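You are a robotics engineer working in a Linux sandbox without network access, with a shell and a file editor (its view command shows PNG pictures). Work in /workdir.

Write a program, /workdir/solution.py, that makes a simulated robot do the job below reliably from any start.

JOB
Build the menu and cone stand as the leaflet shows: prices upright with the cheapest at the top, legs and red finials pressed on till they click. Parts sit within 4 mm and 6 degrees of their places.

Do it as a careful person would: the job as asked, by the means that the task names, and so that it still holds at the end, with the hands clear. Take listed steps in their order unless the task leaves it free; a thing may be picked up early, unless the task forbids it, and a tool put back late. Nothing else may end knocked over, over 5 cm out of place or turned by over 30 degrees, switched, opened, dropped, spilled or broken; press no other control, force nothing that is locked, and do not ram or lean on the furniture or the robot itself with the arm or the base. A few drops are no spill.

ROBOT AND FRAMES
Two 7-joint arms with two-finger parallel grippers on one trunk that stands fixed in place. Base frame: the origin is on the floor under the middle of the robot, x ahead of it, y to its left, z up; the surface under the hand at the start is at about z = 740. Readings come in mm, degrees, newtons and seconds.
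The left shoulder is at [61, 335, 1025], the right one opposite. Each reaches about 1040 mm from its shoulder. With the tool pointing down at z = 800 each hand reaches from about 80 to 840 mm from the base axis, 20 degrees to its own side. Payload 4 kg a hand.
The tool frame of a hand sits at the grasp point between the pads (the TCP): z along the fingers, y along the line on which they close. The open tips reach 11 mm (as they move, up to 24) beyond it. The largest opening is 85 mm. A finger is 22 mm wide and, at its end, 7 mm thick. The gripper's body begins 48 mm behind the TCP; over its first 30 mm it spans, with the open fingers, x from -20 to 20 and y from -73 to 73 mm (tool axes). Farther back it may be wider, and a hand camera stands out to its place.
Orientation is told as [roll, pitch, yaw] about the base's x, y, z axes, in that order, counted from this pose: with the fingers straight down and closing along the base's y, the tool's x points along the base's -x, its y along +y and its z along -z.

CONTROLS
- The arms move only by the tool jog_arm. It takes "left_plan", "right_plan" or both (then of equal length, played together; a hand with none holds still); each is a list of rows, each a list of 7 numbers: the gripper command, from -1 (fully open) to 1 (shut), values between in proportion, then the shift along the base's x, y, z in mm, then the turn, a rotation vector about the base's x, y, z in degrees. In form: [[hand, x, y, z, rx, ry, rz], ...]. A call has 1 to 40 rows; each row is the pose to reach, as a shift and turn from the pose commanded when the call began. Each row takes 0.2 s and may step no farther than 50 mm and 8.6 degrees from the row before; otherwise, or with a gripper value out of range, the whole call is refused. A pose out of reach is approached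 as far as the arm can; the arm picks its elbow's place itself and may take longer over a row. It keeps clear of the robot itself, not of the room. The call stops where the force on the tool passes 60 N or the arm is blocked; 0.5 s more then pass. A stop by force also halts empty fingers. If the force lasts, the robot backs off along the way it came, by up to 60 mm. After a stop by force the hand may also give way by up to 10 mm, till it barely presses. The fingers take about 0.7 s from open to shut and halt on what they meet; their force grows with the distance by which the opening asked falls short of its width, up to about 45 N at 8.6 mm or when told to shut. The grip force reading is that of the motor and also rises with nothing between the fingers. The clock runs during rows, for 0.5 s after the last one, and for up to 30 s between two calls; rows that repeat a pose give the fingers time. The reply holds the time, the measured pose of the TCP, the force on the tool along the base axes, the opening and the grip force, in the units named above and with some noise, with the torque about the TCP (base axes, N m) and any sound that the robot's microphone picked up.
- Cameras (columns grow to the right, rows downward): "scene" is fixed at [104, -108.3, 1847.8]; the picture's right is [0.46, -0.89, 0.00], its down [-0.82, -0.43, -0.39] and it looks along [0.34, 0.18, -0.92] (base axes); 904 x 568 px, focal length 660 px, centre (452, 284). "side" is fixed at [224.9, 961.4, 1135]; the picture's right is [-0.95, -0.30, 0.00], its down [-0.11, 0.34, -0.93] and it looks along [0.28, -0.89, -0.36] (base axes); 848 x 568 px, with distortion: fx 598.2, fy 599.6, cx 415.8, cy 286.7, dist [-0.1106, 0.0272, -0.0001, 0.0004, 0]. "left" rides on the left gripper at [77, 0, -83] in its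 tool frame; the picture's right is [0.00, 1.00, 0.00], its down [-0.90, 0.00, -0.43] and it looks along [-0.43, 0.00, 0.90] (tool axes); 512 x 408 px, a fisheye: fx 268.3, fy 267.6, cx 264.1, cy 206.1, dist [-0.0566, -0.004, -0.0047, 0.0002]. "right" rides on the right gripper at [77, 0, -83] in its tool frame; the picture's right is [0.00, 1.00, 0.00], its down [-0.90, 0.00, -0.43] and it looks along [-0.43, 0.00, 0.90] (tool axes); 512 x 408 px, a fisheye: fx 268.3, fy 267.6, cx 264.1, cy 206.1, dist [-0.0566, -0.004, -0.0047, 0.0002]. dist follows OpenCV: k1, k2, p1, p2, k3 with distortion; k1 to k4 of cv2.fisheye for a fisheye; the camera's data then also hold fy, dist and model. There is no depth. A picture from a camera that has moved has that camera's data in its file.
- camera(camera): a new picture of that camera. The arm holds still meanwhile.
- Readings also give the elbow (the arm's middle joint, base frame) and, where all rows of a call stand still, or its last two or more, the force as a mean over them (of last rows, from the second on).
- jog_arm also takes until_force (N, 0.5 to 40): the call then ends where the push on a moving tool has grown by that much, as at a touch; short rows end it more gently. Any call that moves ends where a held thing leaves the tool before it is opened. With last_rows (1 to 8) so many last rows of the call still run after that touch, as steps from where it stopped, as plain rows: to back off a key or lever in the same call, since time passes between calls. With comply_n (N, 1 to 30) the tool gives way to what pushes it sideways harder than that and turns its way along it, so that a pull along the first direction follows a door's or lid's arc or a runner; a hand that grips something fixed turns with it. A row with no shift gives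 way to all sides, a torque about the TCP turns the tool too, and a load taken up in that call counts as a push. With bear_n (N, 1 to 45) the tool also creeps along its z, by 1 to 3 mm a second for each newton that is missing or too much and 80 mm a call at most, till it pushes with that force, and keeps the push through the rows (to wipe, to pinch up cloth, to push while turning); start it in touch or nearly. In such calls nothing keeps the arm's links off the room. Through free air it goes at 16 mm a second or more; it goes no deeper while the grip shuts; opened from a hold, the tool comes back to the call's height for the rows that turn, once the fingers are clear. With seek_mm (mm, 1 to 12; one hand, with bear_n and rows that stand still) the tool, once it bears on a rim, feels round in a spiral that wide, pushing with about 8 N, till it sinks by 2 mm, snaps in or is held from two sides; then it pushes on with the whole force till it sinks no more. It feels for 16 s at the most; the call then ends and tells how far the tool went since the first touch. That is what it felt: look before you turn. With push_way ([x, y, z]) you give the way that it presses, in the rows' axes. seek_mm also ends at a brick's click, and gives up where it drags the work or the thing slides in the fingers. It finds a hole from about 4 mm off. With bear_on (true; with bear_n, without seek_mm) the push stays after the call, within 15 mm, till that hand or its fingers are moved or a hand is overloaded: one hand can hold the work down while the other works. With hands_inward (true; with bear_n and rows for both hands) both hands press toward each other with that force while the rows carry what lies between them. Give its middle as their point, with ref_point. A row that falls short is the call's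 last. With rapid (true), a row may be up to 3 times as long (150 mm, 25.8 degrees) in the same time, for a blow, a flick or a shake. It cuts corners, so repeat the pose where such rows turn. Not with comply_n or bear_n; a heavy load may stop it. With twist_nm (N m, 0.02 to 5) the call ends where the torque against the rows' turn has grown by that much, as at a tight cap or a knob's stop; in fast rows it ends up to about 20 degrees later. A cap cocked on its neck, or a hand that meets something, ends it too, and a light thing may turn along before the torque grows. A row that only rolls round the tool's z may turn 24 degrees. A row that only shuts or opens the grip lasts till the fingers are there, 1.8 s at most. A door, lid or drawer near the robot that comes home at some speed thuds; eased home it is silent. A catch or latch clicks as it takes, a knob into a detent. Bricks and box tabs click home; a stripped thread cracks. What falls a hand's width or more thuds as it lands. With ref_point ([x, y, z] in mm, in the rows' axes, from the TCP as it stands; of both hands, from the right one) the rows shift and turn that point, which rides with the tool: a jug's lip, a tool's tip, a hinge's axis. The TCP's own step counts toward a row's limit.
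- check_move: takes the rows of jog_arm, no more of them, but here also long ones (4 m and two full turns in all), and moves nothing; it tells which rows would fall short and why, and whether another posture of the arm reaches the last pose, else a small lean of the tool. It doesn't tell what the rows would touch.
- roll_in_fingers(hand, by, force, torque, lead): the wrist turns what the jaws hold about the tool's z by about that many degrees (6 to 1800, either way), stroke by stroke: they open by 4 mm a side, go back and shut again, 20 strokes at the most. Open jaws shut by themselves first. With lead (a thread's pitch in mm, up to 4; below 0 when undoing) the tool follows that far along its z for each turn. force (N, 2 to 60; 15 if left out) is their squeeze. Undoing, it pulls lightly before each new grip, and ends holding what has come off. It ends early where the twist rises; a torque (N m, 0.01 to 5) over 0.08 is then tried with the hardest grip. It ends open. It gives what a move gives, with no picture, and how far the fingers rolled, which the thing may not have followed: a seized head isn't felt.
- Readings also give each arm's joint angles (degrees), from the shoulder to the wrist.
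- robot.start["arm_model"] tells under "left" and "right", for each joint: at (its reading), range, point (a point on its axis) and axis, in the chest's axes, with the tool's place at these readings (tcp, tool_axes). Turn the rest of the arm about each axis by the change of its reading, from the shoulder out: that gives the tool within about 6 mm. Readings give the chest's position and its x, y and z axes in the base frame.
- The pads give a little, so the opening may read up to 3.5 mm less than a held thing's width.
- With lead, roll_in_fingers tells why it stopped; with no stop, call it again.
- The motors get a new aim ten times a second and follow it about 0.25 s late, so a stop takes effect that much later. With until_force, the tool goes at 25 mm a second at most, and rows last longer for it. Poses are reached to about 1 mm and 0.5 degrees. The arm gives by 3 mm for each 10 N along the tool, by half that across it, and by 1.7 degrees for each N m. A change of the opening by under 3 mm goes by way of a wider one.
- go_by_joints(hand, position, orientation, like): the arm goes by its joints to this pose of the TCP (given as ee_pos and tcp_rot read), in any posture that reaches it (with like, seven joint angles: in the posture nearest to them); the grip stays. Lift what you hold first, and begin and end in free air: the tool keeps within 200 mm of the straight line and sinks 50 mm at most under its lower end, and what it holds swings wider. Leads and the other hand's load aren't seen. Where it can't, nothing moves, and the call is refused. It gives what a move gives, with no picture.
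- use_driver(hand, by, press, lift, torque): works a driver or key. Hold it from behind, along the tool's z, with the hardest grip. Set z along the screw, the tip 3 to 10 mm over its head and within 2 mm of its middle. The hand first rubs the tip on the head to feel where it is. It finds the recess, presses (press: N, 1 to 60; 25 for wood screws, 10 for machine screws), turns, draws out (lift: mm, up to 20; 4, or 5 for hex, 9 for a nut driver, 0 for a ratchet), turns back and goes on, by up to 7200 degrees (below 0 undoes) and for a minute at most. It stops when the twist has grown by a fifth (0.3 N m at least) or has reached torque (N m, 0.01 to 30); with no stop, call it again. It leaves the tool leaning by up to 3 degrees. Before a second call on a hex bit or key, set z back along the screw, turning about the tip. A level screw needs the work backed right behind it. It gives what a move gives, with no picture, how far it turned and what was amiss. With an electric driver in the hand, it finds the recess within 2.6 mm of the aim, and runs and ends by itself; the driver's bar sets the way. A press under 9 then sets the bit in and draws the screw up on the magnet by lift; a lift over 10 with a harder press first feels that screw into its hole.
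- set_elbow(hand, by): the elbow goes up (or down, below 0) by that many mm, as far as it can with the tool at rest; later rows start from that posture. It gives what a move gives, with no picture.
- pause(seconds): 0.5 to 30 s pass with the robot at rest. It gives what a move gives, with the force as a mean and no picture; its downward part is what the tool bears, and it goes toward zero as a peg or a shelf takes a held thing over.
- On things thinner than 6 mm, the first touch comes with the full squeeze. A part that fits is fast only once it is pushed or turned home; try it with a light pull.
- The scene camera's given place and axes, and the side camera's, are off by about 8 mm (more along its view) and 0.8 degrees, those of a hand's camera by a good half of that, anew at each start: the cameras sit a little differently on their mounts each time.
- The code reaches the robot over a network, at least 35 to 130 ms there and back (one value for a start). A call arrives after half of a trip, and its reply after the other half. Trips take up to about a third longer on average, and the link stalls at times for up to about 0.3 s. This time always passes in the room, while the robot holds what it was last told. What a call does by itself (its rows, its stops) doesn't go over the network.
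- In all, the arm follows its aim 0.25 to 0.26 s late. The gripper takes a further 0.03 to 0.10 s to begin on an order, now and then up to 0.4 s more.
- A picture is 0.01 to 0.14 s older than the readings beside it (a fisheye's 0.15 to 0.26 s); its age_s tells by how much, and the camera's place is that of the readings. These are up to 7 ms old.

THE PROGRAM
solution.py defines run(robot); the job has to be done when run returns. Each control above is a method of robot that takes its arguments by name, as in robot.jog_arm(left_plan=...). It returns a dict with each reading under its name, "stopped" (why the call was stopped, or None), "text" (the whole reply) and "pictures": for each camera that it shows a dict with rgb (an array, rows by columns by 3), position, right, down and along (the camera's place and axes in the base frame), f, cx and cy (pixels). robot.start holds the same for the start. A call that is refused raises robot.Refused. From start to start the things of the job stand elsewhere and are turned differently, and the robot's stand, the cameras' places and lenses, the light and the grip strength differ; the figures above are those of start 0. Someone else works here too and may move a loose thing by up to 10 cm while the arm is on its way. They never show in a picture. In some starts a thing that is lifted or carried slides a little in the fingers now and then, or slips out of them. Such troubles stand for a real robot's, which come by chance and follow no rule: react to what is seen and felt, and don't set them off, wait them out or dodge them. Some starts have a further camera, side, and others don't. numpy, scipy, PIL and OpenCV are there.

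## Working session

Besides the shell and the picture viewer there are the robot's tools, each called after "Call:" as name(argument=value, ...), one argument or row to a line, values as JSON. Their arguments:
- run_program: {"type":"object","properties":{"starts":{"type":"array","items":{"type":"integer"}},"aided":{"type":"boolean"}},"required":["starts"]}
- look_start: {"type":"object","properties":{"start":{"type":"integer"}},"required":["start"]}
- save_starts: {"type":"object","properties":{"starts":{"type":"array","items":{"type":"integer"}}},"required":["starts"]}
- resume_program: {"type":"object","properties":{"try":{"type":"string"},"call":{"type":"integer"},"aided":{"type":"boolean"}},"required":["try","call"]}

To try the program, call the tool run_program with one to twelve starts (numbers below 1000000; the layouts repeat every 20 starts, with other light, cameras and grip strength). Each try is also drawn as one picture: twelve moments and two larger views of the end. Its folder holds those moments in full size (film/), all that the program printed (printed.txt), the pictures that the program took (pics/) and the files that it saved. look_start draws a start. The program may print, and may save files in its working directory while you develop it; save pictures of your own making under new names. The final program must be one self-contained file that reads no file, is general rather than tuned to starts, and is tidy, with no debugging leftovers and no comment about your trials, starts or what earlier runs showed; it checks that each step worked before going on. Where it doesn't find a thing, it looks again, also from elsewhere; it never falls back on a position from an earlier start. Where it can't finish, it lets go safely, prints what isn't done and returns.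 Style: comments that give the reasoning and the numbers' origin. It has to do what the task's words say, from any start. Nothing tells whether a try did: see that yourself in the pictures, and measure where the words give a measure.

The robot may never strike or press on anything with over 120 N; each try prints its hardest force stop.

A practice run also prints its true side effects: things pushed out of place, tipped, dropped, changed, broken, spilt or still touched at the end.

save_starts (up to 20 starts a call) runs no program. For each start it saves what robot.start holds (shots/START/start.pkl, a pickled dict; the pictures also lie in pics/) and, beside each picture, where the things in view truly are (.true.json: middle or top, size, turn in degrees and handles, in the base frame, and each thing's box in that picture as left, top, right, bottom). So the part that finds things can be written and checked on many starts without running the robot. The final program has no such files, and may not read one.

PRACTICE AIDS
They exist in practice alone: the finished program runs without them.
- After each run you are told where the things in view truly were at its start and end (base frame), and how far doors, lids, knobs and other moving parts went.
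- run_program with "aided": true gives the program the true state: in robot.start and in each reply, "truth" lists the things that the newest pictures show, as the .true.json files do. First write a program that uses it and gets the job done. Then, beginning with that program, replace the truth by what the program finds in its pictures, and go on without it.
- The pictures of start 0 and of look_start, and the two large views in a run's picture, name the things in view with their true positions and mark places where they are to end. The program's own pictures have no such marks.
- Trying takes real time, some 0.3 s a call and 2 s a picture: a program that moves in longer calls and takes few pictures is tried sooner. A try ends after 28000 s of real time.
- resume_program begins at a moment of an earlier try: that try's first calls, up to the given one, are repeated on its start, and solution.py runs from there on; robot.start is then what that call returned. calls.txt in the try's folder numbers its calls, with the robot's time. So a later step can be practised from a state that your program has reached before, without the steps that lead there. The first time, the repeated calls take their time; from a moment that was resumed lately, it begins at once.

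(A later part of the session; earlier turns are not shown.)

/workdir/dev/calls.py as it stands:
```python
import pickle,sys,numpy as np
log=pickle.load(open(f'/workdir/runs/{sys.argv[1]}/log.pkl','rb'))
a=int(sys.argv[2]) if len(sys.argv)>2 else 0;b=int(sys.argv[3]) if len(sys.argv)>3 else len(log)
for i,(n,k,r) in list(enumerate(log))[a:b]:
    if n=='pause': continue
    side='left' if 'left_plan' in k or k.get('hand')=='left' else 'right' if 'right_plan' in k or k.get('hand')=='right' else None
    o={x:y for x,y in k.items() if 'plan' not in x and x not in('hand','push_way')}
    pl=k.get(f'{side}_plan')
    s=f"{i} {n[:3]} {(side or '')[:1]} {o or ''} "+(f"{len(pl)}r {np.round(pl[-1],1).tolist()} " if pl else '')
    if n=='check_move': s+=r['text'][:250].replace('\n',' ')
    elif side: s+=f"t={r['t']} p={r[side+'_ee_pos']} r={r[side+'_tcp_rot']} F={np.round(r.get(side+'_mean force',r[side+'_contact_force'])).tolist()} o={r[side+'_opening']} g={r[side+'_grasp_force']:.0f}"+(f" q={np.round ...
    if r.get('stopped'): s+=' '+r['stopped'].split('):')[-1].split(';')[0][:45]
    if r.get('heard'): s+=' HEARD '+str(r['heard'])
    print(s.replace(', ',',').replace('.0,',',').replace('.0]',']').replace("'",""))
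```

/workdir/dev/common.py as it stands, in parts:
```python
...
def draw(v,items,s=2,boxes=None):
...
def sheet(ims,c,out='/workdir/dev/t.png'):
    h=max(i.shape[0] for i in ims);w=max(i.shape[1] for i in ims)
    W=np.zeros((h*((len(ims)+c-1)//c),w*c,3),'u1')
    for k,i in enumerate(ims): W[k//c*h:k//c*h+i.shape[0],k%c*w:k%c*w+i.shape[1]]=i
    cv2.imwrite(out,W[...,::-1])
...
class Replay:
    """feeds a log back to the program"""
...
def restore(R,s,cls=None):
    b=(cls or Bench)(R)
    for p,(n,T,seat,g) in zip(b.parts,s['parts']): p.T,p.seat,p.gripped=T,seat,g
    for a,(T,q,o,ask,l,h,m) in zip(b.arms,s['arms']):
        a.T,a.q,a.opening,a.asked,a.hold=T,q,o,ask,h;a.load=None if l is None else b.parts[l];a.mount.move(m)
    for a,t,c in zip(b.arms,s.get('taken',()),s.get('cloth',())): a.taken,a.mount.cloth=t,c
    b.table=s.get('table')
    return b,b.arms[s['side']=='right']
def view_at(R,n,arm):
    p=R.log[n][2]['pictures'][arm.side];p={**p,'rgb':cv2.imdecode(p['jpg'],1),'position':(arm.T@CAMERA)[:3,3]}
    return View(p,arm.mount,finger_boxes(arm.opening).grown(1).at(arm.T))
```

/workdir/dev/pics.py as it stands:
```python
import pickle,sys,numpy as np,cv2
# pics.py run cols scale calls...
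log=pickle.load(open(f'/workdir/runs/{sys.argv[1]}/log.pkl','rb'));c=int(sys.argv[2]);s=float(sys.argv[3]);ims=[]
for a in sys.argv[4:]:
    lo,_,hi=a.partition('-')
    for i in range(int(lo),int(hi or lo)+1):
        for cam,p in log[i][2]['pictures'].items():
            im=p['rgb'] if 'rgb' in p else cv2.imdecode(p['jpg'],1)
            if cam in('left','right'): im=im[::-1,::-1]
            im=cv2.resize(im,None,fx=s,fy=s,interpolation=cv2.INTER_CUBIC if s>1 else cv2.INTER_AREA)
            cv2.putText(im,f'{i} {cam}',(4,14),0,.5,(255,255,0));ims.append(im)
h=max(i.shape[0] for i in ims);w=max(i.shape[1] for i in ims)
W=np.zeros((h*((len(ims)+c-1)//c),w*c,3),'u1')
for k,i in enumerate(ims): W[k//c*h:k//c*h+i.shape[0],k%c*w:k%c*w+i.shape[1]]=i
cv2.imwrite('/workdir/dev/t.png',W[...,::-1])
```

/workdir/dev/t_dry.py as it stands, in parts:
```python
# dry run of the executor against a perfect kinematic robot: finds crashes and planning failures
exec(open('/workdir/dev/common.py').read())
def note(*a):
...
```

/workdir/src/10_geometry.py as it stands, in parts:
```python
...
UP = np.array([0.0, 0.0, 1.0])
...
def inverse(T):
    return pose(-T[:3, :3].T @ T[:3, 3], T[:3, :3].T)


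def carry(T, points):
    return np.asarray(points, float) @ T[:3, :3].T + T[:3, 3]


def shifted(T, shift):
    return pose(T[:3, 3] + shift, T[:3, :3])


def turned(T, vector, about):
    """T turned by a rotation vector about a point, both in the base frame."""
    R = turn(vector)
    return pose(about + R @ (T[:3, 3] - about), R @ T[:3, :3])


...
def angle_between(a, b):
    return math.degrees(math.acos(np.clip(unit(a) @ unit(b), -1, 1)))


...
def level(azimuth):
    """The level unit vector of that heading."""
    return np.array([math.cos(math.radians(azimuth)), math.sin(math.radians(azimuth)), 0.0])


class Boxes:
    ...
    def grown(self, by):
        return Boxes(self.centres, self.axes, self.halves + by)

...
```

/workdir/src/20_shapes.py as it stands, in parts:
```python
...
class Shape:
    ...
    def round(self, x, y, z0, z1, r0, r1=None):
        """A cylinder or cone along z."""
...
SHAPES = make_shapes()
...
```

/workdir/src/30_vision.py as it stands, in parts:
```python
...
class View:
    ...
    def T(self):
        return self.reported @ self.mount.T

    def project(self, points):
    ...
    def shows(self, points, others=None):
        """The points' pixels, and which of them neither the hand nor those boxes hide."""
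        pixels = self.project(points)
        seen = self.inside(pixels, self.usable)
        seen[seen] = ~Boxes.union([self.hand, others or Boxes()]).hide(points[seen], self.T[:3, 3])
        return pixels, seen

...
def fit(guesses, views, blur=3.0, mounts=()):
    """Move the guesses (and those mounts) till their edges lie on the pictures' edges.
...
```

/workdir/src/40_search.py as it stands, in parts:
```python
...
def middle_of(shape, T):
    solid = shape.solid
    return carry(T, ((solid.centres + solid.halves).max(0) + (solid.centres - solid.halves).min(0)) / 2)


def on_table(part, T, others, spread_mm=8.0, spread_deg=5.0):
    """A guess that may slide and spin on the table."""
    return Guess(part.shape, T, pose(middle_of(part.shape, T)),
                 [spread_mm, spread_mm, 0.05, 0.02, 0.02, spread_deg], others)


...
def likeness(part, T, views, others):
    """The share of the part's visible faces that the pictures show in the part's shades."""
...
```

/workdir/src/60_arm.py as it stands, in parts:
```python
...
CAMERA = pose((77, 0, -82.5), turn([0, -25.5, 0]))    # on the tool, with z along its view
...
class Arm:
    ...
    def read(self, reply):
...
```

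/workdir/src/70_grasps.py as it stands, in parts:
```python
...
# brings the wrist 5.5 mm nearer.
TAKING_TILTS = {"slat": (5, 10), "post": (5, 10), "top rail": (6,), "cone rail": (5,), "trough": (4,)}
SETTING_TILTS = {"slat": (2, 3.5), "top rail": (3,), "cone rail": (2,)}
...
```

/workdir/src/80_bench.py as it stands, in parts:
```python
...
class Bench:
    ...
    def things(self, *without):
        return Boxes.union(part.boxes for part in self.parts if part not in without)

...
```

```bash
cd /workdir; cat > dev/t_moves.py <<'E'
# when do the things move (by truth), while not held?
import pickle,sys,numpy as np
for run in sys.argv[1:]:
    log=pickle.load(open(f'/workdir/runs/{run}/log.pkl','rb'))
    known=[]
    print('---',run)
    for i,(n,k,r) in enumerate(log):
        tr=r.get('truth')
        if not tr or not r['pictures']: continue
        out=[]
        for t in tr:
            c=np.array(t['centre'])
            same=[x for x in known if x['name']==t['name']]
            near=[x for x in same if np.linalg.norm(np.array(x['centre'])-c)<4]
            if near: near[0].update(t);continue
            known.append(dict(t))
            if i>0 and c[2]<775 and 'foot' not in t['name'] or (i>0 and 'foot' in t['name']): out.append(f"{t['name']} {t['centre']} y{t['yaw']:.0f} t{t['tilt']}")
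        if out: print(i,'; '.join(out))
E
python3 dev/t_moves.py 009_start2{1,2,3,4,5,7,8} | cut -c1-200
```

```text
--- 009_start21
--- 009_start22
683 card cone [651.0, -427.0, 755.0] y74 t79
--- 009_start23
628 steel drip trough [489.0, 227.0, 748.0] y-4 t0
776 card cone [680.0, -204.0, 755.0] y116 t79
--- 009_start24
432 top rail [643.0, -280.0, 768.0] y-128 t0
--- 009_start25
--- 009_start27
818 card cone [307.0, -31.0, 755.0] y-101 t79
883 card cone [352.0, 210.0, 755.0] y-131 t79
--- 009_start28
165 pink price slat [664.0, 369.0, 746.0] y-84 t90
312 white price slat [525.0, 386.0, 746.0] y-82 t90
802 card cone [685.0, -212.0, 755.0] y117 t79
```

```bash
cd /workdir; cat > dev/t_slide.py <<'E'
# truth of the held thing in the tool frame, per picture
exec(open('/workdir/dev/common.py').read())
NAMES={'post':'grooved post','top rail':'top rail','cone rail':'cone rail','trough':'steel drip trough','cone':'card cone','finial':'red finial'}
for run in sys.argv[1:]:
    log=pickle.load(open(f'/workdir/runs/{run}/log.pkl','rb'));snaps=pickle.load(open(f'/workdir/runs/{run}/snaps.pkl','rb'))
    cur=None;rows=[]
    def flush():
        if rows:
            d=np.array([r[1] for r in rows]);t=[r[2] for r in rows]
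            if np.linalg.norm(d-d[0],axis=1).max()>2.5 or np.linalg.norm(d[0])>3.2 or max(map(abs,t))>2.5:
                print(run[-2:],cur[0],' | '.join(f"{n}: {np.round(e).astype(int).tolist()} t{t:.0f}" for n,e,t in rows).replace(', ',','))
    for s in snaps:
        a=s['side']=='right';T,q,o,ask,l,h,m=s['arms'][a]
        key=None if l is None else (s['parts'][l][0],l)
        if key!=cur: flush();rows=[];cur=key;first=s['taken'][a]
        if l is None: continue
        name=key[0];kind='slat' if 'slat' in name else name
        tn=NAMES.get(name,name.replace(' slat',' price slat'))
        P=T@first;mid=middle_of(SHAPES[kind],P)
        c=[t for t in log[s['n']][2].get('truth',[]) if t['name']==tn and np.linalg.norm(t['centre']-mid)<40]
        if not c: continue
        c=min(c,key=lambda t:np.linalg.norm(t['centre']-mid))
        rows.append((s['n'],T[:3,:3].T@(c['centre']-mid),c['tilt']-min(angle_between(P[:3,2],UP),180-angle_between(P[:3,2],UP))))
    flush()
E
export OMP_NUM_THREADS=1 OPENBLAS_NUM_THREADS=1; python3 dev/t_slide.py $(ls runs | grep 009_) | cut -c1-230
```

```text
21 post 70: [1,0,0] t0 | 74: [1,0,7] t3 | 77: [1,0,7] t-5
22 cone 742: [1,-1,1] t0 | 747: [0,0,0] t-1 | 750: [0,0,0] t-1 | 756: [2,-1,-3] t-2 | 759: [1,-1,-3] t-5
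23 orange slat 230: [-5,0,14] t9 | 234: [-5,0,14] t-1 | 237: [-5,0,14] t-1
23 trough 580: [1,0,0] t-0 | 585: [3,0,-4] t1 | 588: [6,0,-11] t-0 | 597: [6,0,-10] t-0 | 600: [6,0,-11] t-2 | 610: [6,0,-11] t-0 | 613: [6,0,-10] t-2 | 622: [6,1,-10] t-2
23 trough 641: [0,-1,0] t-0 | 645: [3,0,-6] t-0 | 648: [3,0,-6] t-1
27 brown slat 157: [2,0,0] t-0 | 161: [1,0,0] t1 | 164: [1,-1,0] t-0 | 172: [3,0,-2] t-4 | 175: [3,0,-2] t-5 | 183: [3,0,-5] t0 | 186: [3,1,-4] t-0
27 purple slat 212: [-1,0,0] t1 | 216: [-5,0,13] t1 | 219: [-4,1,13] t-1 | 231: [-5,0,11] t-3 | 234: [-5,0,11] t-4
28 brown slat 187: [1,0,0] t-0 | 191: [-1,0,3] t4 | 194: [-1,0,5] t-7
28 yellow slat 276: [0,0,0] t0 | 280: [0,0,3] t0 | 283: [0,0,2] t-0
30 post 70: [2,0,1] t0 | 74: [7,0,8] t-0 | 77: [7,-1,8] t-0
30 cone rail 590: [0,0,1] t-0 | 594: [0,0,4] t3 | 597: [0,0,4] t-1
33 pink slat 132: [1,0,0] t-0 | 136: [0,0,3] t3 | 139: [0,1,3] t4
33 brown slat 164: [1,0,0] t1 | 168: [0,0,0] t-0 | 171: [1,0,0] t-0 | 179: [1,0,0] t-1 | 182: [0,-1,0] t-2 | 193: [0,0,2] t0 | 196: [-1,0,2] t-26 | 206: [1,0,-1] t-15
33 brown slat 225: [1,0,0] t-0 | 229: [1,-1,2] t-1 | 232: [0,0,2] t-1 | 243: [1,-1,2] t-1 | 246: [1,0,1] t-2 | 256: [1,0,2] t-1 | 259: [0,0,1] t-2 | 268: [2,0,0] t-4
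33 trough 667: [1,0,0] t-0 | 672: [1,0,0] t0 | 675: [1,0,1] t-0 | 687: [6,0,-10] t1 | 690: [5,0,-10] t-0 | 702: [6,0,-10] t-1 | 705: [6,0,-10] t-1 | 719: [7,0,-12] t5
33 cone 879: [-2,-1,0] t0 | 883: [-1,-1,1] t-0 | 886: [-2,-1,0] t-0 | 896: [-2,-2,0] t-0 | 899: [-1,-1,-1] t-1 | 908: [-2,-2,-1] t-2 | 911: [-3,-2,0] t-3
36 pink slat 160: [2,0,0] t1 | 164: [1,-1,2] t1 | 167: [1,0,1] t1
36 yellow slat 282: [0,0,1] t-1 | 286: [-4,0,6] t5 | 289: [-3,0,6] t-6
36 finial 449: [3,0,0] t4 | 453: [2,0,0] t21 | 456: [1,0,-1] t36 | 467: [1,0,-1] t38 | 470: [1,0,-1] t37 | 483: [4,0,-3] t71 | 502: [4,0,-3] t30
36 trough 522: [1,0,0] t-0 | 526: [1,0,1] t1 | 529: [1,0,0] t-0 | 541: [5,0,-9] t-1 | 544: [6,0,-9] t-1 | 556: [6,0,-11] t-2 | 559: [6,0,-11] t-0 | 569: [7,0,-11] t-1 | 576: [7,0,-11] t-2
39 yellow slat 275: [2,0,0] t-0 | 279: [0,-1,4] t0 | 282: [0,0,4] t1
```

```bash
cd /workdir; grep -h -B3 "slipped" runs/009_start*/notes.txt | cut -c1-110 | head -50; for a in "28 147 153" "28 294 300"; do set -- $a; python3 dev/calls.py 009_start$1 $2 $3; done
```

```text
[486] in True al 0.6 h 6.6 -5.0 snap stand ['0.62'] [-0.2 -0.3 -0.2]
[490] check [-0.2 -0.2 -0.   0.  -0.4  0. ] 0.5 0.72
[490] == trough right 0.0   14
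[502] SETBACK the trough has slipped out of the fingers
--
[790] in True al 0.3 h 2.5 2.5  stand ['0.54', '0.60'] [0.1 0.3 0.1]
[794] check [ 0.2 -1.1 -0.9 -0.8  0.9  0. ] 0.71 0.77
[794] == cone left 0.3   46
[812] SETBACK the cone has slipped out of the fingers
--
[145] in True al 0.2 h 0.0 0.0  stand ['0.64'] [-0.1  0.1 -0. ]
[149] check [ 0.4 -0.7  0.2 -0.1 -0.2  0.3] 0.56 0.67
[149] == pink slat left 0.2   20
[161] SETBACK the pink slat has slipped out of the fingers
--
[290] in True al 0.7 h -7.4 -7.4  stand ['0.54', '1.00', '0.80'] [-0.2 -0.2 -0. ]
[294] check [ 1.  -0.3 -1.7 -0.3 -0.3 -0. ] 0.08 0.87
[294] == white slat left 0.0   2
[306] SETBACK the white slat has slipped out of the fingers
--
[517] == leg left 0.1   7
[532] hold unsure 0.38 0.64
[532] slid [-3.   0.6  3.4  1. ] 2 0.5 0.63
[534] SETBACK the leg has slipped out of the fingers
--
[586] SETBACK the right arm was held up: None
[588] SETBACK the right arm was held up: stopped in row 19 (right hand): the force on the tool passed its limi
[590] SETBACK the right arm was held up: stopped in row 13 (right hand): the force on the tool passed its limi
[592] SETBACK the finial has slipped out of the fingers
--
[284] in True al 0.4 h 2.6 2.6  stand ['0.59', '1.00', '0.67'] [ 0.3 -0.1 -0.1]
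[288] check [ 0.3 -0.2  1.9  0.3  0.1  0.1] 0.84 0.92
[288] == white slat right 0.0   4
[299] SETBACK the white slat has slipped out of the fingers
147 jog l  7r [-0,0,0,91,0,0,0] t=268.6 p=[628.7,56.4,1042.6] r=[0.6,10.3,76.1] F=[-1,0,-0] o=44.4 g=0
149 cam  {camera: left} 
150 che l  10r [0.4,17.8,319.1,-272.7,-1.1,-23.8,196.1] every row is in reach
151 jog l  31r [0.4,17.8,319.1,-182.7,-1.1,-23.8,196.1] t=278.5 p=[647.2,375.1,858.8] r=[0.2,24.1,-86.1] F=[1,-1,-0] o=26.6 g=0
152 set l {by: 21.047748267673796} t=279.9 p=[647.4,375,859.2] r=[0,24.1,-86.3] F=[-0,-0,-0] o=26.6 g=0
294 cam  {camera: left} 
295 che l  6r [0.4,-185.1,352.3,-268.2,3.2,-1.2,112] every row is in reach
296 jog l  17r [0.4,-185.1,352.3,-178.2,3.2,-1.2,112] t=496.4 p=[535.3,383.1,858.7] r=[0.1,23.9,-82.2] F=[-0,0,0] o=25.8 g=0
297 set l {by: 27.041600210935712} t=498.1 p=[535.8,383,858.7] r=[0,23.9,-82.3] F=[-0,0,0] o=25.8 g=0
299 cam  {camera: left} 
```

```bash
cd /workdir; for a in "28 158 162" "28 304 307" "39 296 302" "21 499 503" "27 808 813" "30 528 535"; do set -- $a; echo "-- $1"; python3 dev/calls.py 009_start$1 $2 $3; done; python3 - <<'E'
import pickle
for s,i in ((28,161),(27,812),(30,534)):
    log=pickle.load(open(f'/workdir/runs/009_start{s}/log.pkl','rb'))
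    print(log[i][2]['stopped'],log[i][2].get('heard'))
E
cat runs/009_start28/printed.txt | tail -20
```

```text
-- 28
158 jog l  2r [0.4,0.8,1.7,-3.4,-0.1,-0,-0.2] t=285.0 p=[647.2,375.6,800.1] r=[0,23.6,-86.8] F=[-1,-1,0] o=26.6 g=0
159 jog l {until_force: 6} 14r [0.4,0,0,-30.3,0,0,0] t=288.4 p=[647.7,377.2,771] r=[0,23.6,-86.7] F=[-0,-1,0] o=26.6 g=0
160 jog l  3r [1,0,0,0,0,0,0] t=290.1 p=[647.7,377.2,771.2] r=[0,23.6,-86.7] F=[0,-0,0] o=11.9 g=40
161 jog l  7r [1,0,0,90,0,0,0] t=292.5 p=[647.6,377,862.4] r=[0,23.6,-86.7] F=[-1,1,-1] o=0.0 g=30  the held thing left the tool
-- 28
304 jog l {until_force: 6} 14r [0.4,0,0,-29.9,0,0,0] t=506.5 p=[536.6,383.1,769.8] r=[0.2,24,-81.9] F=[-0,-1,-0] o=25.8 g=0
305 jog l  3r [1,0,0,0,0,0,0] t=508.2 p=[536.6,383.1,769.8] r=[0.2,24,-81.9] F=[0,0,-0] o=12.2 g=39
306 jog l  7r [1,0,0,90,0,0,0] t=510.2 p=[535.3,381.7,860.1] r=[0.3,23.9,-81.9] F=[-0,0,-0] o=0.0 g=28
-- 39
296 jog r  2r [0.4,-0.2,0.3,-5.7,-0.1,-0.1,0.2] t=468.7 p=[463.5,220.1,799.2] r=[-0.1,24.1,-81.2] F=[-0,-0,-0] o=25.8 g=0
297 jog r {until_force: 6} 14r [0.4,0,0,-29.4,0,0,0] t=472.1 p=[462.2,221.6,771.2] r=[-0.1,24.1,-81.2] F=[-0,1,-1] o=25.8 g=0
298 jog r  3r [1,0,0,0,0,0,0] t=473.7 p=[463.5,221.4,771.8] r=[-0.1,24.1,-81.2] F=[0,0,1] o=12.2 g=37
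299 jog r  7r [1,0,0,90,0,0,0] t=475.7 p=[462.9,220.7,861.7] r=[-0.1,24.1,-81.2] F=[0,0,-0] o=0.3 g=30
300 che r  9r [1,-132.9,-740.7,218.3,-16.2,25.8,-131.4] every row is in reach
301 jog r  26r [1,-132.9,-740.7,218.3,-16.2,25.8,-131.4] t=476.7 p=[463.2,221,860.9] r=[-0.1,24.1,-81.2] F=[-0,0,-0] o=0.3 g=30  the held thing left the tool
-- 21
499 jog r  2r [-0.5,0.1,-0.6,-4.6,-0.1,-0,-0.3] t=785.5 p=[484,-467.7,804.1] r=[0,23.9,89.6] F=[0,0,0] o=61.9 g=0
500 jog r {until_force: 6} 14r [-0.5,0,0,-30.3,0,0,0] t=788.9 p=[484.7,-467.7,773.8] r=[0,23.9,89.6] F=[0,0,-0] o=61.9 g=0
501 jog r  3r [1,0,0,0,0,0,0] t=790.3 p=[484.2,-467.4,774.3] r=[-0.3,24.2,89.5] F=[-0,-0,0] o=47.9 g=32
502 jog r  7r [1,0,0,90,0,0,0] t=792.3 p=[484.9,-466.8,864.4] r=[-0.2,24.1,89.3] F=[-0,-0,-0] o=0.2 g=26
-- 27
808 jog l  7r [-0.1,0,0,90,0,0,0] t=1287.1 p=[339.8,-61.3,863.8] r=[-17.6,32.1,-12.5] F=[1,-0,-1] o=52.3 g=19
810 cam  {camera: left} 
811 che l  9r [-0.1,129.9,-140.8,11.9,14.3,-78.3,16.2] every row is in reach
812 jog l  27r [-0.1,129.9,-140.8,132.9,14.3,-78.3,16.2] t=1291.8 p=[330.9,7.1,1003] r=[10.1,4.6,-4.7] F=[-1,-0,2] o=46.0 g=0  the held thing left the tool HEARD thud
-- 30
528 jog l {until_force: 6} 14r [0.1,0,0,-30.3,0,0,0] t=800.7 p=[319.2,-253.7,788.3] r=[0,7.9,23.4] F=[-1,0,-0] o=38.5 g=0
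529 jog l  3r [1,0,0,0,0,0,0] t=802.3 p=[319.1,-253.7,788.3] r=[0,7.9,23.4] F=[-0,-0,0] o=23.1 g=44
530 jog l  7r [1,0,0,90,0,0,0] t=804.3 p=[318.2,-254.6,878.8] r=[-0.1,7.9,23.4] F=[-0,-1,0] o=23.1 g=44
532 cam  {camera: left} 
533 che l  5r [1,154.3,355.4,-51.8,1.9,-1.5,49.7] every row is in reach
534 jog l  13r [1,154.3,355.4,15.7,1.9,-1.5,49.7] t=808.9 p=[412.6,-45.3,957.6] r=[-0.2,6.4,47.7] F=[3,2,-1] o=0.2 g=35  the held thing left the tool HEARD thud
stopped in row 7 (left hand): the held thing left the tool; the commanded pose is now the measured one None
stopped in row 8 (left hand): the held thing left the tool; the commanded pose is now the measured one thud
stopped in row 10 (left hand): the held thing left the tool; the commanded pose is now the measured one thud
[161] SETBACK the pink slat has slipped out of the fingers
[174] SETBACK no hand can bring the pink slat to its place
[174] SETBACK no hand can bring the pink slat to its place
[174] SETBACK no hand can bring the pink slat to its place
[306] SETBACK the white slat has slipped out of the fingers
[320] SETBACK no hand can bring the white slat to its place
[320] SETBACK no hand can bring the white slat to its place
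[320] SETBACK no hand can bring the white slat to its place
[407] SETBACK the right arm was held up: None
[438] SETBACK the left arm was held up: None
[468] SETBACK the left arm was held up: None
[499] SETBACK the left arm was held up: None
[508] SETBACK the leg is not where it was
[584] SETBACK the right arm was held up: None
[591] SETBACK the leg is not where it was
[656] SETBACK no hand can bring the leg to its place
[810] SETBACK the cone is not where it was
```

```bash
cd /workdir; python3 dev/t_moves.py 009_start3{0,1,3,6,9} | cut -c1-160 | head -30; grep -h "look for" runs/009_start{21,27,28,30,39}/notes.txt | cut -c1-120; python3 dev/pics.py 009_start28 2 1.5 163-170
```

```text
--- 009_start30
540 card cone [346.0, -88.0, 755.0] y-107 t79
--- 009_start31
745 card cone [602.0, -440.0, 755.0] y-22 t79
--- 009_start33
212 brown price slat [603.0, -396.0, 751.0] y142 t0
274 brown price slat [657.0, -420.0, 751.0] y-54 t0
597 menu stand foot [632.0, -176.0, 763.0] y-91 t0; grooved post [689.0, 76.0, 755.0] y54 t90; white price slat [506.0, -126.0, 746.0] y-97 t90; top rail [531.0
725 top rail [531.0, 7.0, 755.0] y5 t90
--- 009_start36
111 grooved post [629.0, -410.0, 755.0] y117 t90
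453 yellow price slat [822.0, -182.0, 746.0] y69 t90; orange price slat [782.0, -128.0, 771.0] y-125 t104
502 grooved post [226.0, 244.0, 15.0] y61 t90; card cone [517.0, -40.0, 755.0] y-90 t79
508 red finial [485.0, 188.0, 752.0] y-15 t81
541 orange price slat [792.0, -127.0, 768.0] y-121 t104
556 pink price slat [588.0, -204.0, 774.0] y-128 t76
576 top rail [673.0, 52.0, 768.0] y1 t0
582 steel drip trough [669.0, 99.0, 748.0] y-172 t0
--- 009_start39
836 card cone [528.0, 23.0, 755.0] y159 t79
[517] look for trough True (array([ 493.2, -470.7,  748.4]), array([ 0.,  0., -1.]))
[560] look for leg False (array([ 263.7, -239.8,  771. ]), array([0., 0., 1.]))
[612] look for leg False (array([ 266.3, -294. ,  771. ]), array([-0.,  0.,  1.]))
[635] look for leg True (array([ 263.7, -240.4,  771. ]), array([-0.,  0.,  1.]))
[826] look for cone True (array([306.9, -30.9, 755.8]), array([-1. , -0. ,  0.2]))
[174] look for pink slat True (array([664.3, 369.4, 746. ]), array([-0.,  1.,  0.]))
[320] look for white slat True (array([525. , 386.5, 746. ]), array([ 0.,  1., -0.]))
[522] look for leg True (array([ 377.7, -184.3,  771. ]), array([0., 0., 1.]))
[605] look for leg True None
[656] look for leg False None
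[825] look for cone True (array([ 684.9, -212.3,  755.8]), array([-1. , -0. ,  0.2]))
[548] look for leg True (array([ 264.5, -325. ,  752. ]), array([-1.,  0.,  0.]))
[656] look for cone True (array([346.5, -87.3, 755.8]), array([-1. , -0. ,  0.2]))
[315] look for white slat True (array([460.8, 224.5, 751. ]), array([0., 0., 1.]))
[573] look for leg True None
[623] look for leg False None
[638] look for leg True None
[688] look for leg False None
```

View /workdir/dev/t.png

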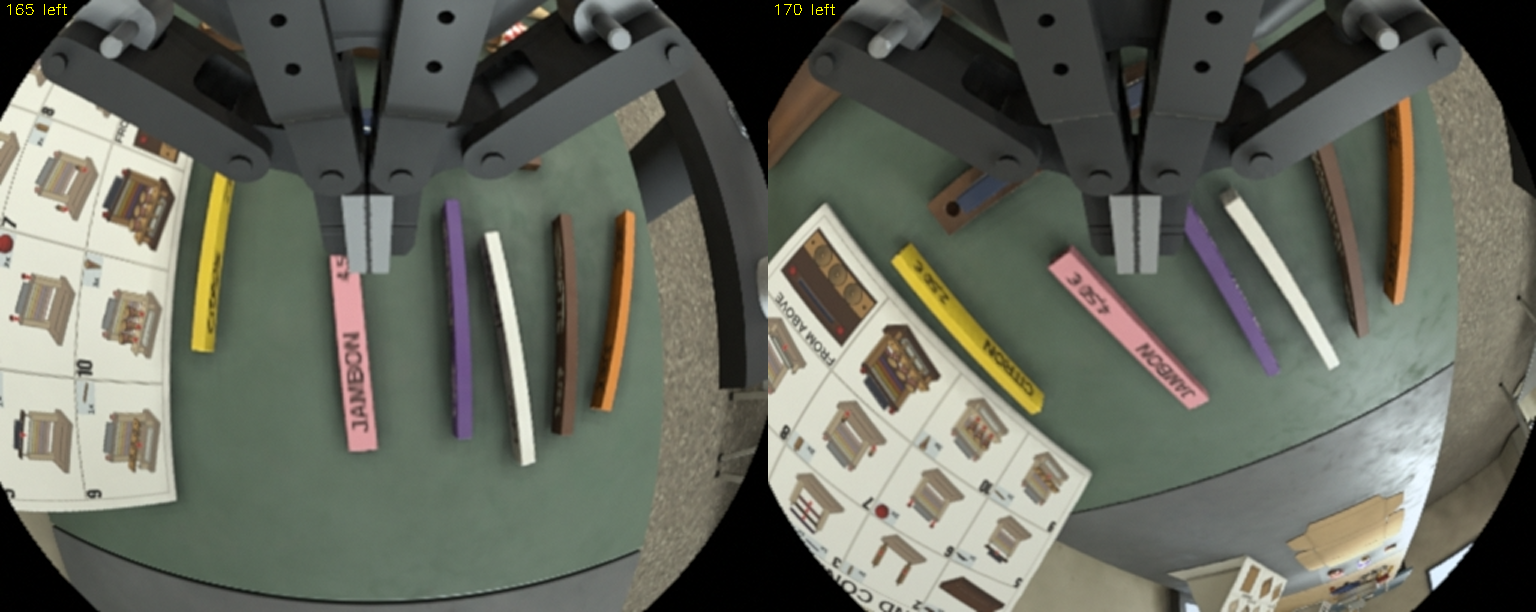

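```bash
cd /workdir; cat > dev/t_faces.py <<'E'
exec(open('/workdir/dev/common.py').read())
best={}
for run in sys.argv[1:]:
    R=Replay(run);snaps=pickle.load(open(f'/workdir/runs/{run}/snaps.pkl','rb'))
    for s in snaps[12:]:
        b,arm=restore(R,s);v=None
        for p in b.parts:
            if p.kind!='slat' or p.T is None or p is arm.load: continue
            eye=(arm.T@CAMERA)[:3,3];le=carry(inverse(p.T),eye);sg=np.sign(le[1])
            q=abs(le[1])/np.linalg.norm(le)**2*1000
            if q<best.get(p.name,(2.5,))[0]: continue
            v=v or view_at(R,s['n'],arm)
            g=np.stack(np.meshgrid(-sg*np.arange(-100,100,.33),[sg*6],np.arange(25,-3,-.33)),-1)[0].transpose(1,0,2)
            P=carry(p.T,g.reshape(-1,3))
            if v.shows(P[::97],b.things(p).grown(-2))[1].mean()<(0.8 if p.seat is not None else .95): continue
            px=v.project(P).reshape(*g.shape[:2],2).astype('f4')
            best[p.name]=(q,cv2.remap(v.rgb,px[...,0],px[...,1],cv2.INTER_CUBIC))
print({k:round(v[0],1) for k,v in best.items()})
sheet([v[1] for v in best.values()],2)
E
export OMP_NUM_THREADS=1 OPENBLAS_NUM_THREADS=1; python3 dev/t_faces.py 009_start22 009_start31 009_start23 009_start27
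```

```text
{'pink slat': np.float64(3.2), 'brown slat': np.float64(3.5), 'purple slat': np.float64(3.7), 'orange slat': np.float64(3.9), 'yellow slat': np.float64(4.2), 'white slat': np.float64(4.4)}
```

View /workdir/dev/t.png

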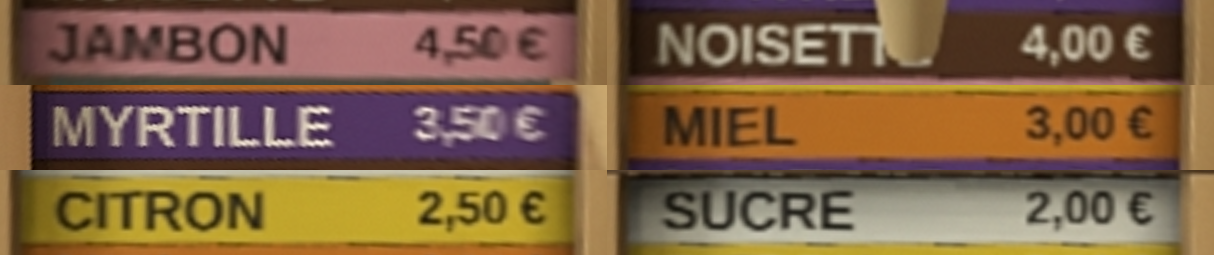

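```bash
cd /workdir; cat > dev/crop.py <<'E'
# crop.py out-cols  run:call:x,y,z:size ...
exec(open('/workdir/dev/common.py').read())
ims=[];Rs={}
for a in sys.argv[2:]:
    run,n,p,size=a.split(':');lo,_,hi=n.partition('-');p=np.array(p.split(','),float);size=float(size)
    if run not in Rs: Rs[run]=Replay(run),pickle.load(open(f'/workdir/runs/{run}/snaps.pkl','rb'))
    R,snaps=Rs[run]
    for s in snaps:
        if not int(lo)<=s['n']<=int(hi or lo): continue
        b,arm=restore(R,s);v=view_at(R,s['n'],arm);px=v.project(p[None])[0]
        if not v.shows(p[None])[1][0]: continue
        h=size*268/np.linalg.norm(v.T[:3,3]-p);k=150/h
        im=cv2.warpAffine(v.rgb,np.array([[-k,0,150+k*px[0]],[0,-k,150+k*px[1]]]),(300,300),flags=cv2.INTER_CUBIC)
        cv2.putText(im,f"{run[-2:]} {s['n']}",(4,14),0,.5,(255,255,0));ims.append(im)
sheet(ims,int(sys.argv[1]))
E
export OMP_NUM_THREADS=1 OPENBLAS_NUM_THREADS=1; python3 dev/crop.py 5 009_start36:508-560:485,188,752:30 009_start30:536-548:264,-325,752:70 009_start21:505-517:493,-470,750:110 009_start33:725:531,7,755:130 009_start24:93-105:607,-386,755:130
```

```text
(no output)
```

View /workdir/dev/t.png

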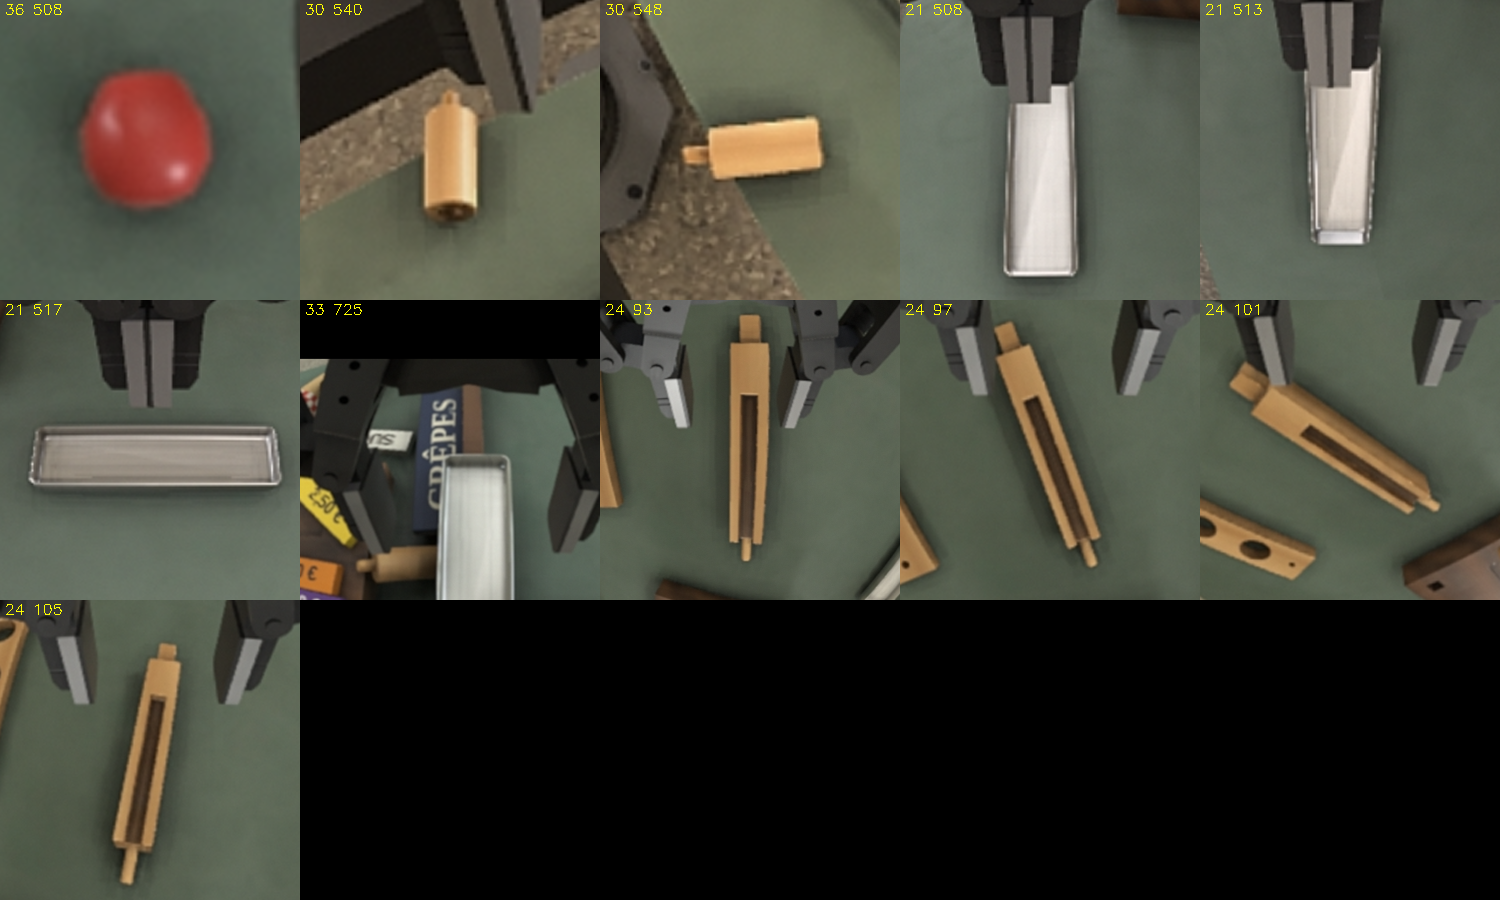

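```bash
cd /workdir; cat > dev/holdpic.py <<'E'
exec(open('/workdir/dev/common.py').read())
ims=[];Rs={}
for a in sys.argv[2:]:
    run,n=a.split(':');run='009_start'+run if len(run)<4 else run
    if run not in Rs: Rs[run]=Replay(run),pickle.load(open(f'/workdir/runs/{run}/snaps.pkl','rb'))
    R,snaps=Rs[run];s=[s for s in snaps if s['n']==int(n)][0]
    b,arm=restore(R,s);v=view_at(R,s['n'],arm)
    im=draw(v,[(arm.load.shape,arm.T@arm.taken,None)] if arm.load else [],2)[300:816,330:730].copy()
    cv2.putText(im,a,(4,14),0,.5,(255,255,0));ims.append(im)
sheet(ims,int(sys.argv[1]))
E
export OMP_NUM_THREADS=1 OPENBLAS_NUM_THREADS=1; python3 dev/holdpic.py 4 33:164 33:168 33:171 24:186 27:216 23:230 22:524 22:742
```

```text
(no output)
```

View /workdir/dev/t.png

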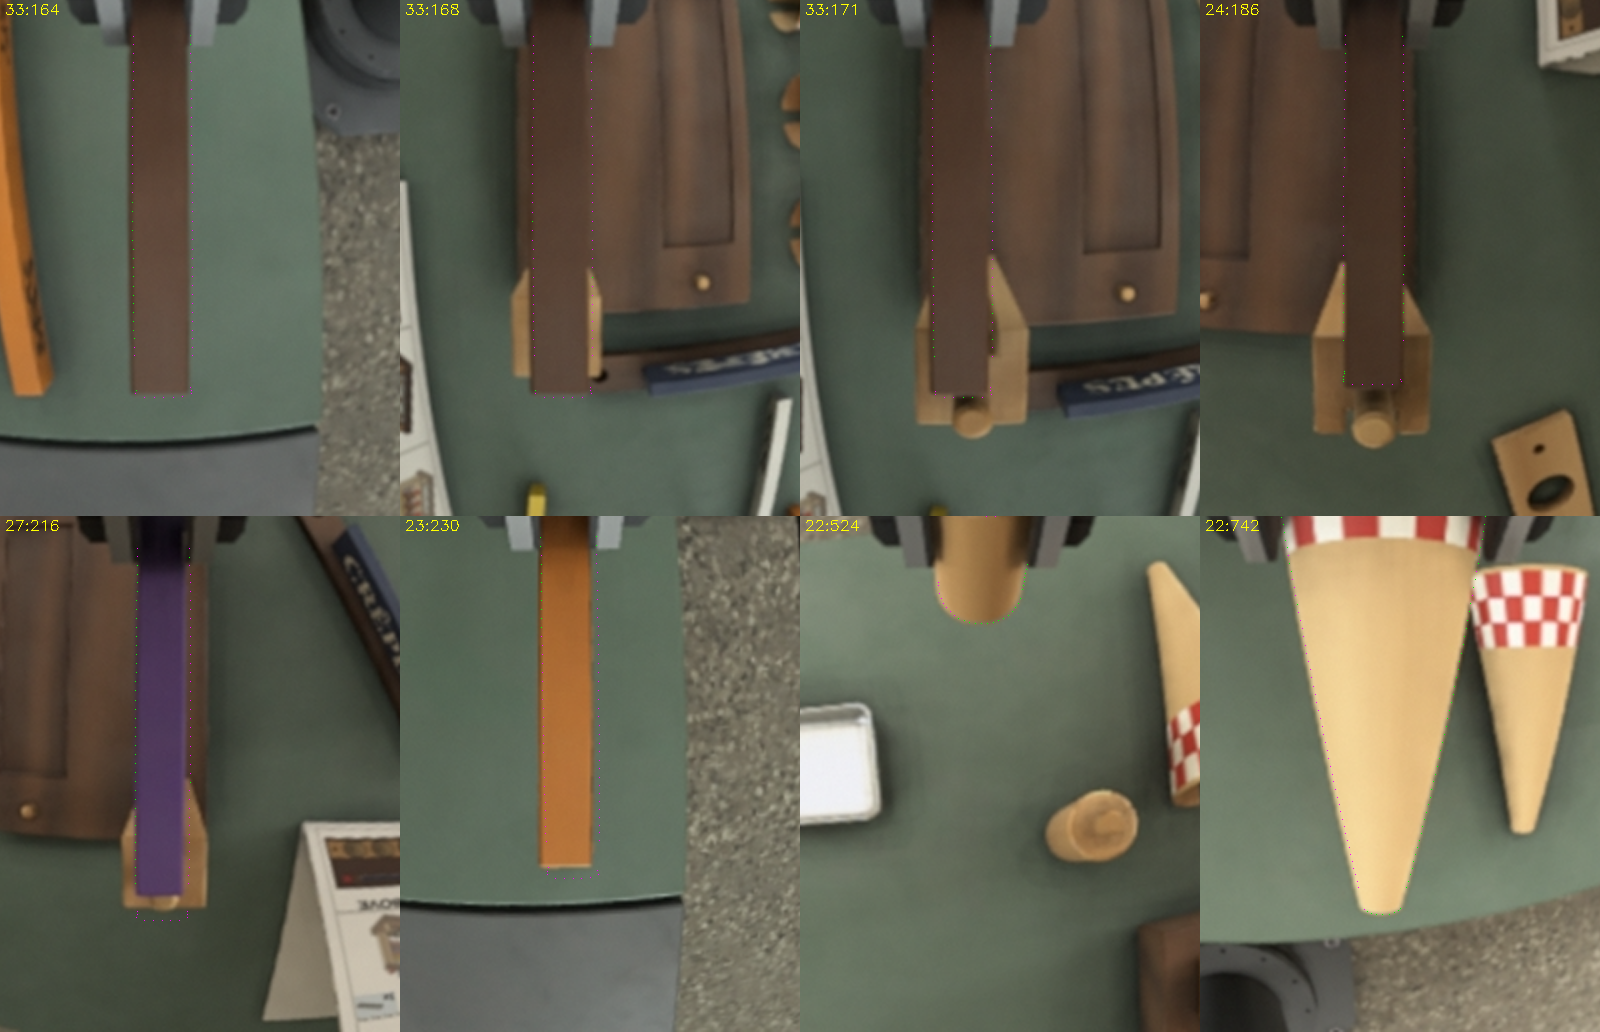

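```bash
cd /workdir; sed -n 33,52p runs/009_start36/notes.txt | cut -c1-130; echo; grep -A12 "== trough" runs/009_start23/notes.txt | head -14 | cut -c1-120; python3 dev/calls.py 009_start23 576 594 | grep -v -e che -e cam | cut -c1-170
```

```text
[359] unsure [-0.6  0.4  0.  -0.   0.  -0.2] 0.41381981941131757 0.4880615174770355 [0.3 0.1 0.  0.  0.  0.1]
[359] SETBACK the top rail is not where it was
[374] look for top rail True (array([649.5,  59.2, 768.1]), array([-0., -0.,  1.]))
[374] == top rail left 0.6   36
[382] unsure [-0.1 -0.8 -0.   0.   0.   0.4] 0.3231192417206528 0.43517547845840454 [0.3 0.1 0.  0.  0.  0.1]
[382] SETBACK the top rail is not where it was
[397] look for top rail True (array([649.3,  59.5, 768. ]), array([0., 0., 1.]))
[397] == top rail left 0.6   20
[405] unsure [-0.1 -0.9  0.  -0.  -0.   0.5] 0.4562111148904339 0.4983273446559906 [0.3 0.1 0.  0.  0.  0.1]
[405] SETBACK the top rail is not where it was
[407] == finial right 0.1   17
[434] in True al 0.4 h -0.3 -0.5 snap stand ['0.65', '0.60'] [ 0.1  0.1 -0. ]
[436] SETBACK the right arm was held up: None
[436] == finial right 0.4   17
[464] in False al 0.7 h 9.1 7.4  stand ['0.50', '0.35'] [ 0.2 -0.1 -0. ]
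[478] in False al 0.2 h 10.9 2.9  stand ['0.49', '0.29'] [-0.  -0.2 -0.2]
[479] SETBACK the right arm was held up: None
[483] hold unsure 0.26 0.28
[483] slid [ 5.6  0.3 -4.7  1. ] 10 0.32 0.56
[484] SETBACK the right arm was held up: None

[564] == trough right 0.0   15
[585] hold unsure 0.43 0.78
[585] slid [ 1.3 -0.1 -4.7  1. ] 1 0.9 0.91
[588] hold unsure 0.38 0.66
[588] slid [ 3.8 -0.1 -5.9  1. ] 1 0.94 0.92
[594] in False al 0.1 h 5.9 5.6  stand ['0.38'] [-0.3  0.2 -0.4]
[607] in False al 0.6 h 6.1 4.9  stand ['0.61'] [ 0.3 -0.1 -0.1]
[617] in False al 0.4 h 6.0 6.0  stand ['0.60'] [ 0.1  0.1 -0.1]
[618] SETBACK the trough does not go in
[628] == trough right 0.1   26
[648] hold unsure 0.38 0.73
[648] slid [ 1.1  0.1 -6.1  1. ] 0 0.95 0.93
[657] in True al 1.0 h 3.1 -0.2  stand ['0.40'] [0.7 0.1 0.3]
[661] check [ 1.6 -2.5  0.9  0.5  0.3 -0.2] 0.96 0.94
576 jog r {until_force: 6} 14r [-0.5,0,0,-29.8,0,0,0] t=903.1 p=[379.7,-330.4,772.8] r=[0,24.2,83.6] F=[0,-1,0] o=62.4 g=0
577 jog r  3r [1,0,0,0,0,0,0] t=904.6 p=[379.8,-330.3,773.1] r=[0,24.2,83.6] F=[0,-0,0] o=48.0 g=36
578 jog r  7r [1,0,0,90,0,0,0] t=906.6 p=[379.7,-331.9,864.1] r=[0,24.2,83.6] F=[-0,-1,0] o=48.0 g=37
582 jog r  30r [1,91.3,316.6,-0.8,0.2,0,183.6] t=915.3 p=[469.9,-13.7,862] r=[-0.3,24.3,-93] F=[-0,-1,-2] o=48.0 g=36
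583 set r {by: 19.98483458369401} t=917.0 p=[469.8,-13.8,862] r=[-0.3,24.2,-93.1] F=[-0,-0,-0] o=48.0 g=36
586 jog r  5r [1,1.4,-0.9,-49,-0.8,-0.1,0.8] t=920.9 p=[472.1,-15.5,813.3] r=[-0.1,23.2,-91.9] F=[0,0,-2] o=47.5 g=34
589 jog r  3r [1,-1.2,0.1,-12.9,-0.6,-0.1,-0.5] t=924.7 p=[470.8,-14.4,799.8] r=[0.1,22.7,-92.3] F=[0,-1,-1] o=47.5 g=35
590 jog r  2r [1,0.1,-0.9,0.2,-0.1,0.1,-0] t=925.7 p=[471.3,-15.8,799.8] r=[0.1,22.7,-92.3] F=[-0,-0,-0] o=47.5 g=35
591 jog r  2r [1,-0.4,0.5,0.2,-0.1,0.1,-0] t=926.9 p=[470.9,-15.2,800.6] r=[0.2,22.7,-92.3] F=[0,0,-1] o=47.5 g=35
592 jog r {until_force: 5} 8r [1,0,0,-14.6,0,0,0] t=928.3 p=[471.3,-15.1,797.9] r=[0.1,22.7,-92.3] F=[-2,-1,1] o=47.5 g=35  the force on the tool changed by as much as 
593 jog r {bear_n: 10,seek_mm: 3} 3r [1,0,0,0,0,0,0] t=945.5 p=[476.2,-18,797.5] r=[0.9,23.2,-95.3] F=[1,-1,7] o=47.5 g=35
```

```bash
cd /workdir; cat > dev/t_conf.py <<'E'
exec(open('/workdir/dev/common.py').read())
rng=np.random.default_rng(0);out=[]
for run in sys.argv[2:]:
    R=Replay(run);snaps=pickle.load(open(f'/workdir/runs/{run}/snaps.pkl','rb'))
    notes=open(f'/workdir/runs/{run}/notes.txt').read().split('\n')
    limit={'33':160,'36':407,'24':400}.get(run[-2:],1e9)
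    for ln in notes:
        if '] == ' not in ln: continue
        n=int(ln[1:ln.index(']')]);name=ln.split('== ')[1].split(' left')[0].split(' right')[0]
        if n>limit: continue
        for k,s in enumerate([s for s in snaps if s['n']>n][:2]):
            b,arm=restore(R,s)
            c=[p for p in b.parts if p.name==name and p.T is not None and p.seat is None]
            if not c or arm.load: continue
            p=min(c,key=lambda p:np.linalg.norm(middle_of(p.shape,p.T)-arm.T[:3,3]))
            m=middle_of(p.shape,p.T)
            if np.linalg.norm((m-arm.T[:3,3])[:2])>90 or m[2]>800 or arm.T[2,3]>m[2]+140: continue
            v=view_at(R,s['n'],arm)
            for j in range(3 if k==0 else 1):
                d=0 if j==0 else rng.uniform(8,45)
                T=p.T if j==0 else shifted(turned(p.T,rng.normal(0,6)*UP,m),d*level(rng.uniform(0,360)))
                g=on_table(p,T,b.things(p));fit([g],[v],4-k)
                out.append((run[-2:],s['n'],p.name,k,d,np.linalg.norm(middle_of(p.shape,g.T)-m),np.linalg.norm(g.change[:2]),abs(g.change[5]),g.firmness,g.support,likeness(p,g.T,[v],g.others),g.doubt[:3].max()))
pickle.dump(out,open(sys.argv[1],'wb'))
E
export OMP_NUM_THREADS=1 OPENBLAS_NUM_THREADS=1
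(python3 dev/t_conf.py dev/c1.pkl 009_start2{1,2,3,4,5,7} & python3 dev/t_conf.py dev/c2.pkl 009_start{28,30,31,33,36,39}; wait) 2>&1 | tail; cat > dev/t_conf2.py <<'E'
import pickle,numpy as np
o=pickle.load(open('/workdir/dev/c1.pkl','rb'))+pickle.load(open('/workdir/dev/c2.pkl','rb'))
np.set_printoptions(precision=2,suppress=True,linewidth=170)
kind=lambda n:'slat' if 'slat' in n else n
for k in sorted({kind(r[2]) for r in o}):
    P=np.array([r[4:] for r in o if kind(r[2])==k and r[4]==0]);N=np.array([r[4:] for r in o if kind(r[2])==k and r[4]>0 and r[5]>3])
    print(k,len(P),'max chg',P[:,2:4].max(0),'min f,s,l',P[:,4:7].min(0),'5%',np.percentile(P[:,4:7],5,axis=0),'doubt',P[:,7].max().round(1),'| neg',len(N),'max',N[:,4:7].max(0),'90%',np.percentile(N[:,4:7],90,axis=0))
E
python3 dev/t_conf2.py
```

```text
cone 73 max chg [5.49 1.95] min f,s,l [0.1  0.17 0.33] 5% [0.43 0.66 0.75] doubt 0.2 | neg 67 max [0.42 0.54 0.87] 90% [0.23 0.38 0.78]
cone rail 18 max chg [1.6  0.11] min f,s,l [0.9  0.92 0.56] 5% [0.9  0.92 0.6 ] doubt 0.1 | neg 13 max [0.08 0.11 0.57] 90% [0.08 0.11 0.54]
finial 38 max chg [2.47 0.  ] min f,s,l [0.34 0.54 0.89] 5% [0.88 0.83 0.92] doubt 0.2 | neg 37 max [0.17 0.21 0.95] 90% [0.07 0.18 0.  ]
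leg 56 max chg [1.78 0.02] min f,s,l [0.4  0.58 0.43] 5% [0.42 0.59 0.58] doubt 0.2 | neg 53 max [0.2  0.26 0.67] 90% [0.15 0.17 0.44]
post 51 max chg [1.59 0.14] min f,s,l [0.39 0.75 0.85] 5% [0.63 0.78 0.88] doubt 0.4 | neg 50 max [0.24 0.76 0.94] 90% [0.18 0.38 0.79]
slat 138 max chg [2.02 0.31] min f,s,l [0.5  0.64 0.72] 5% [0.59 0.69 0.86] doubt 0.6 | neg 137 max [0.65 0.88 0.94] 90% [0.08 0.64 0.61]
top rail 32 max chg [1.42 0.6 ] min f,s,l [0.32 0.44 0.83] 5% [0.41 0.48 0.84] doubt 0.3 | neg 31 max [0.25 0.58 0.86] 90% [0.2  0.4  0.78]
trough 20 max chg [2.75 0.3 ] min f,s,l [0.85 0.85 0.87] 5% [0.9  0.89 0.88] doubt 0.3 | neg 15 max [0.1  0.77 0.86] 90% [0.07 0.74 0.84]
```

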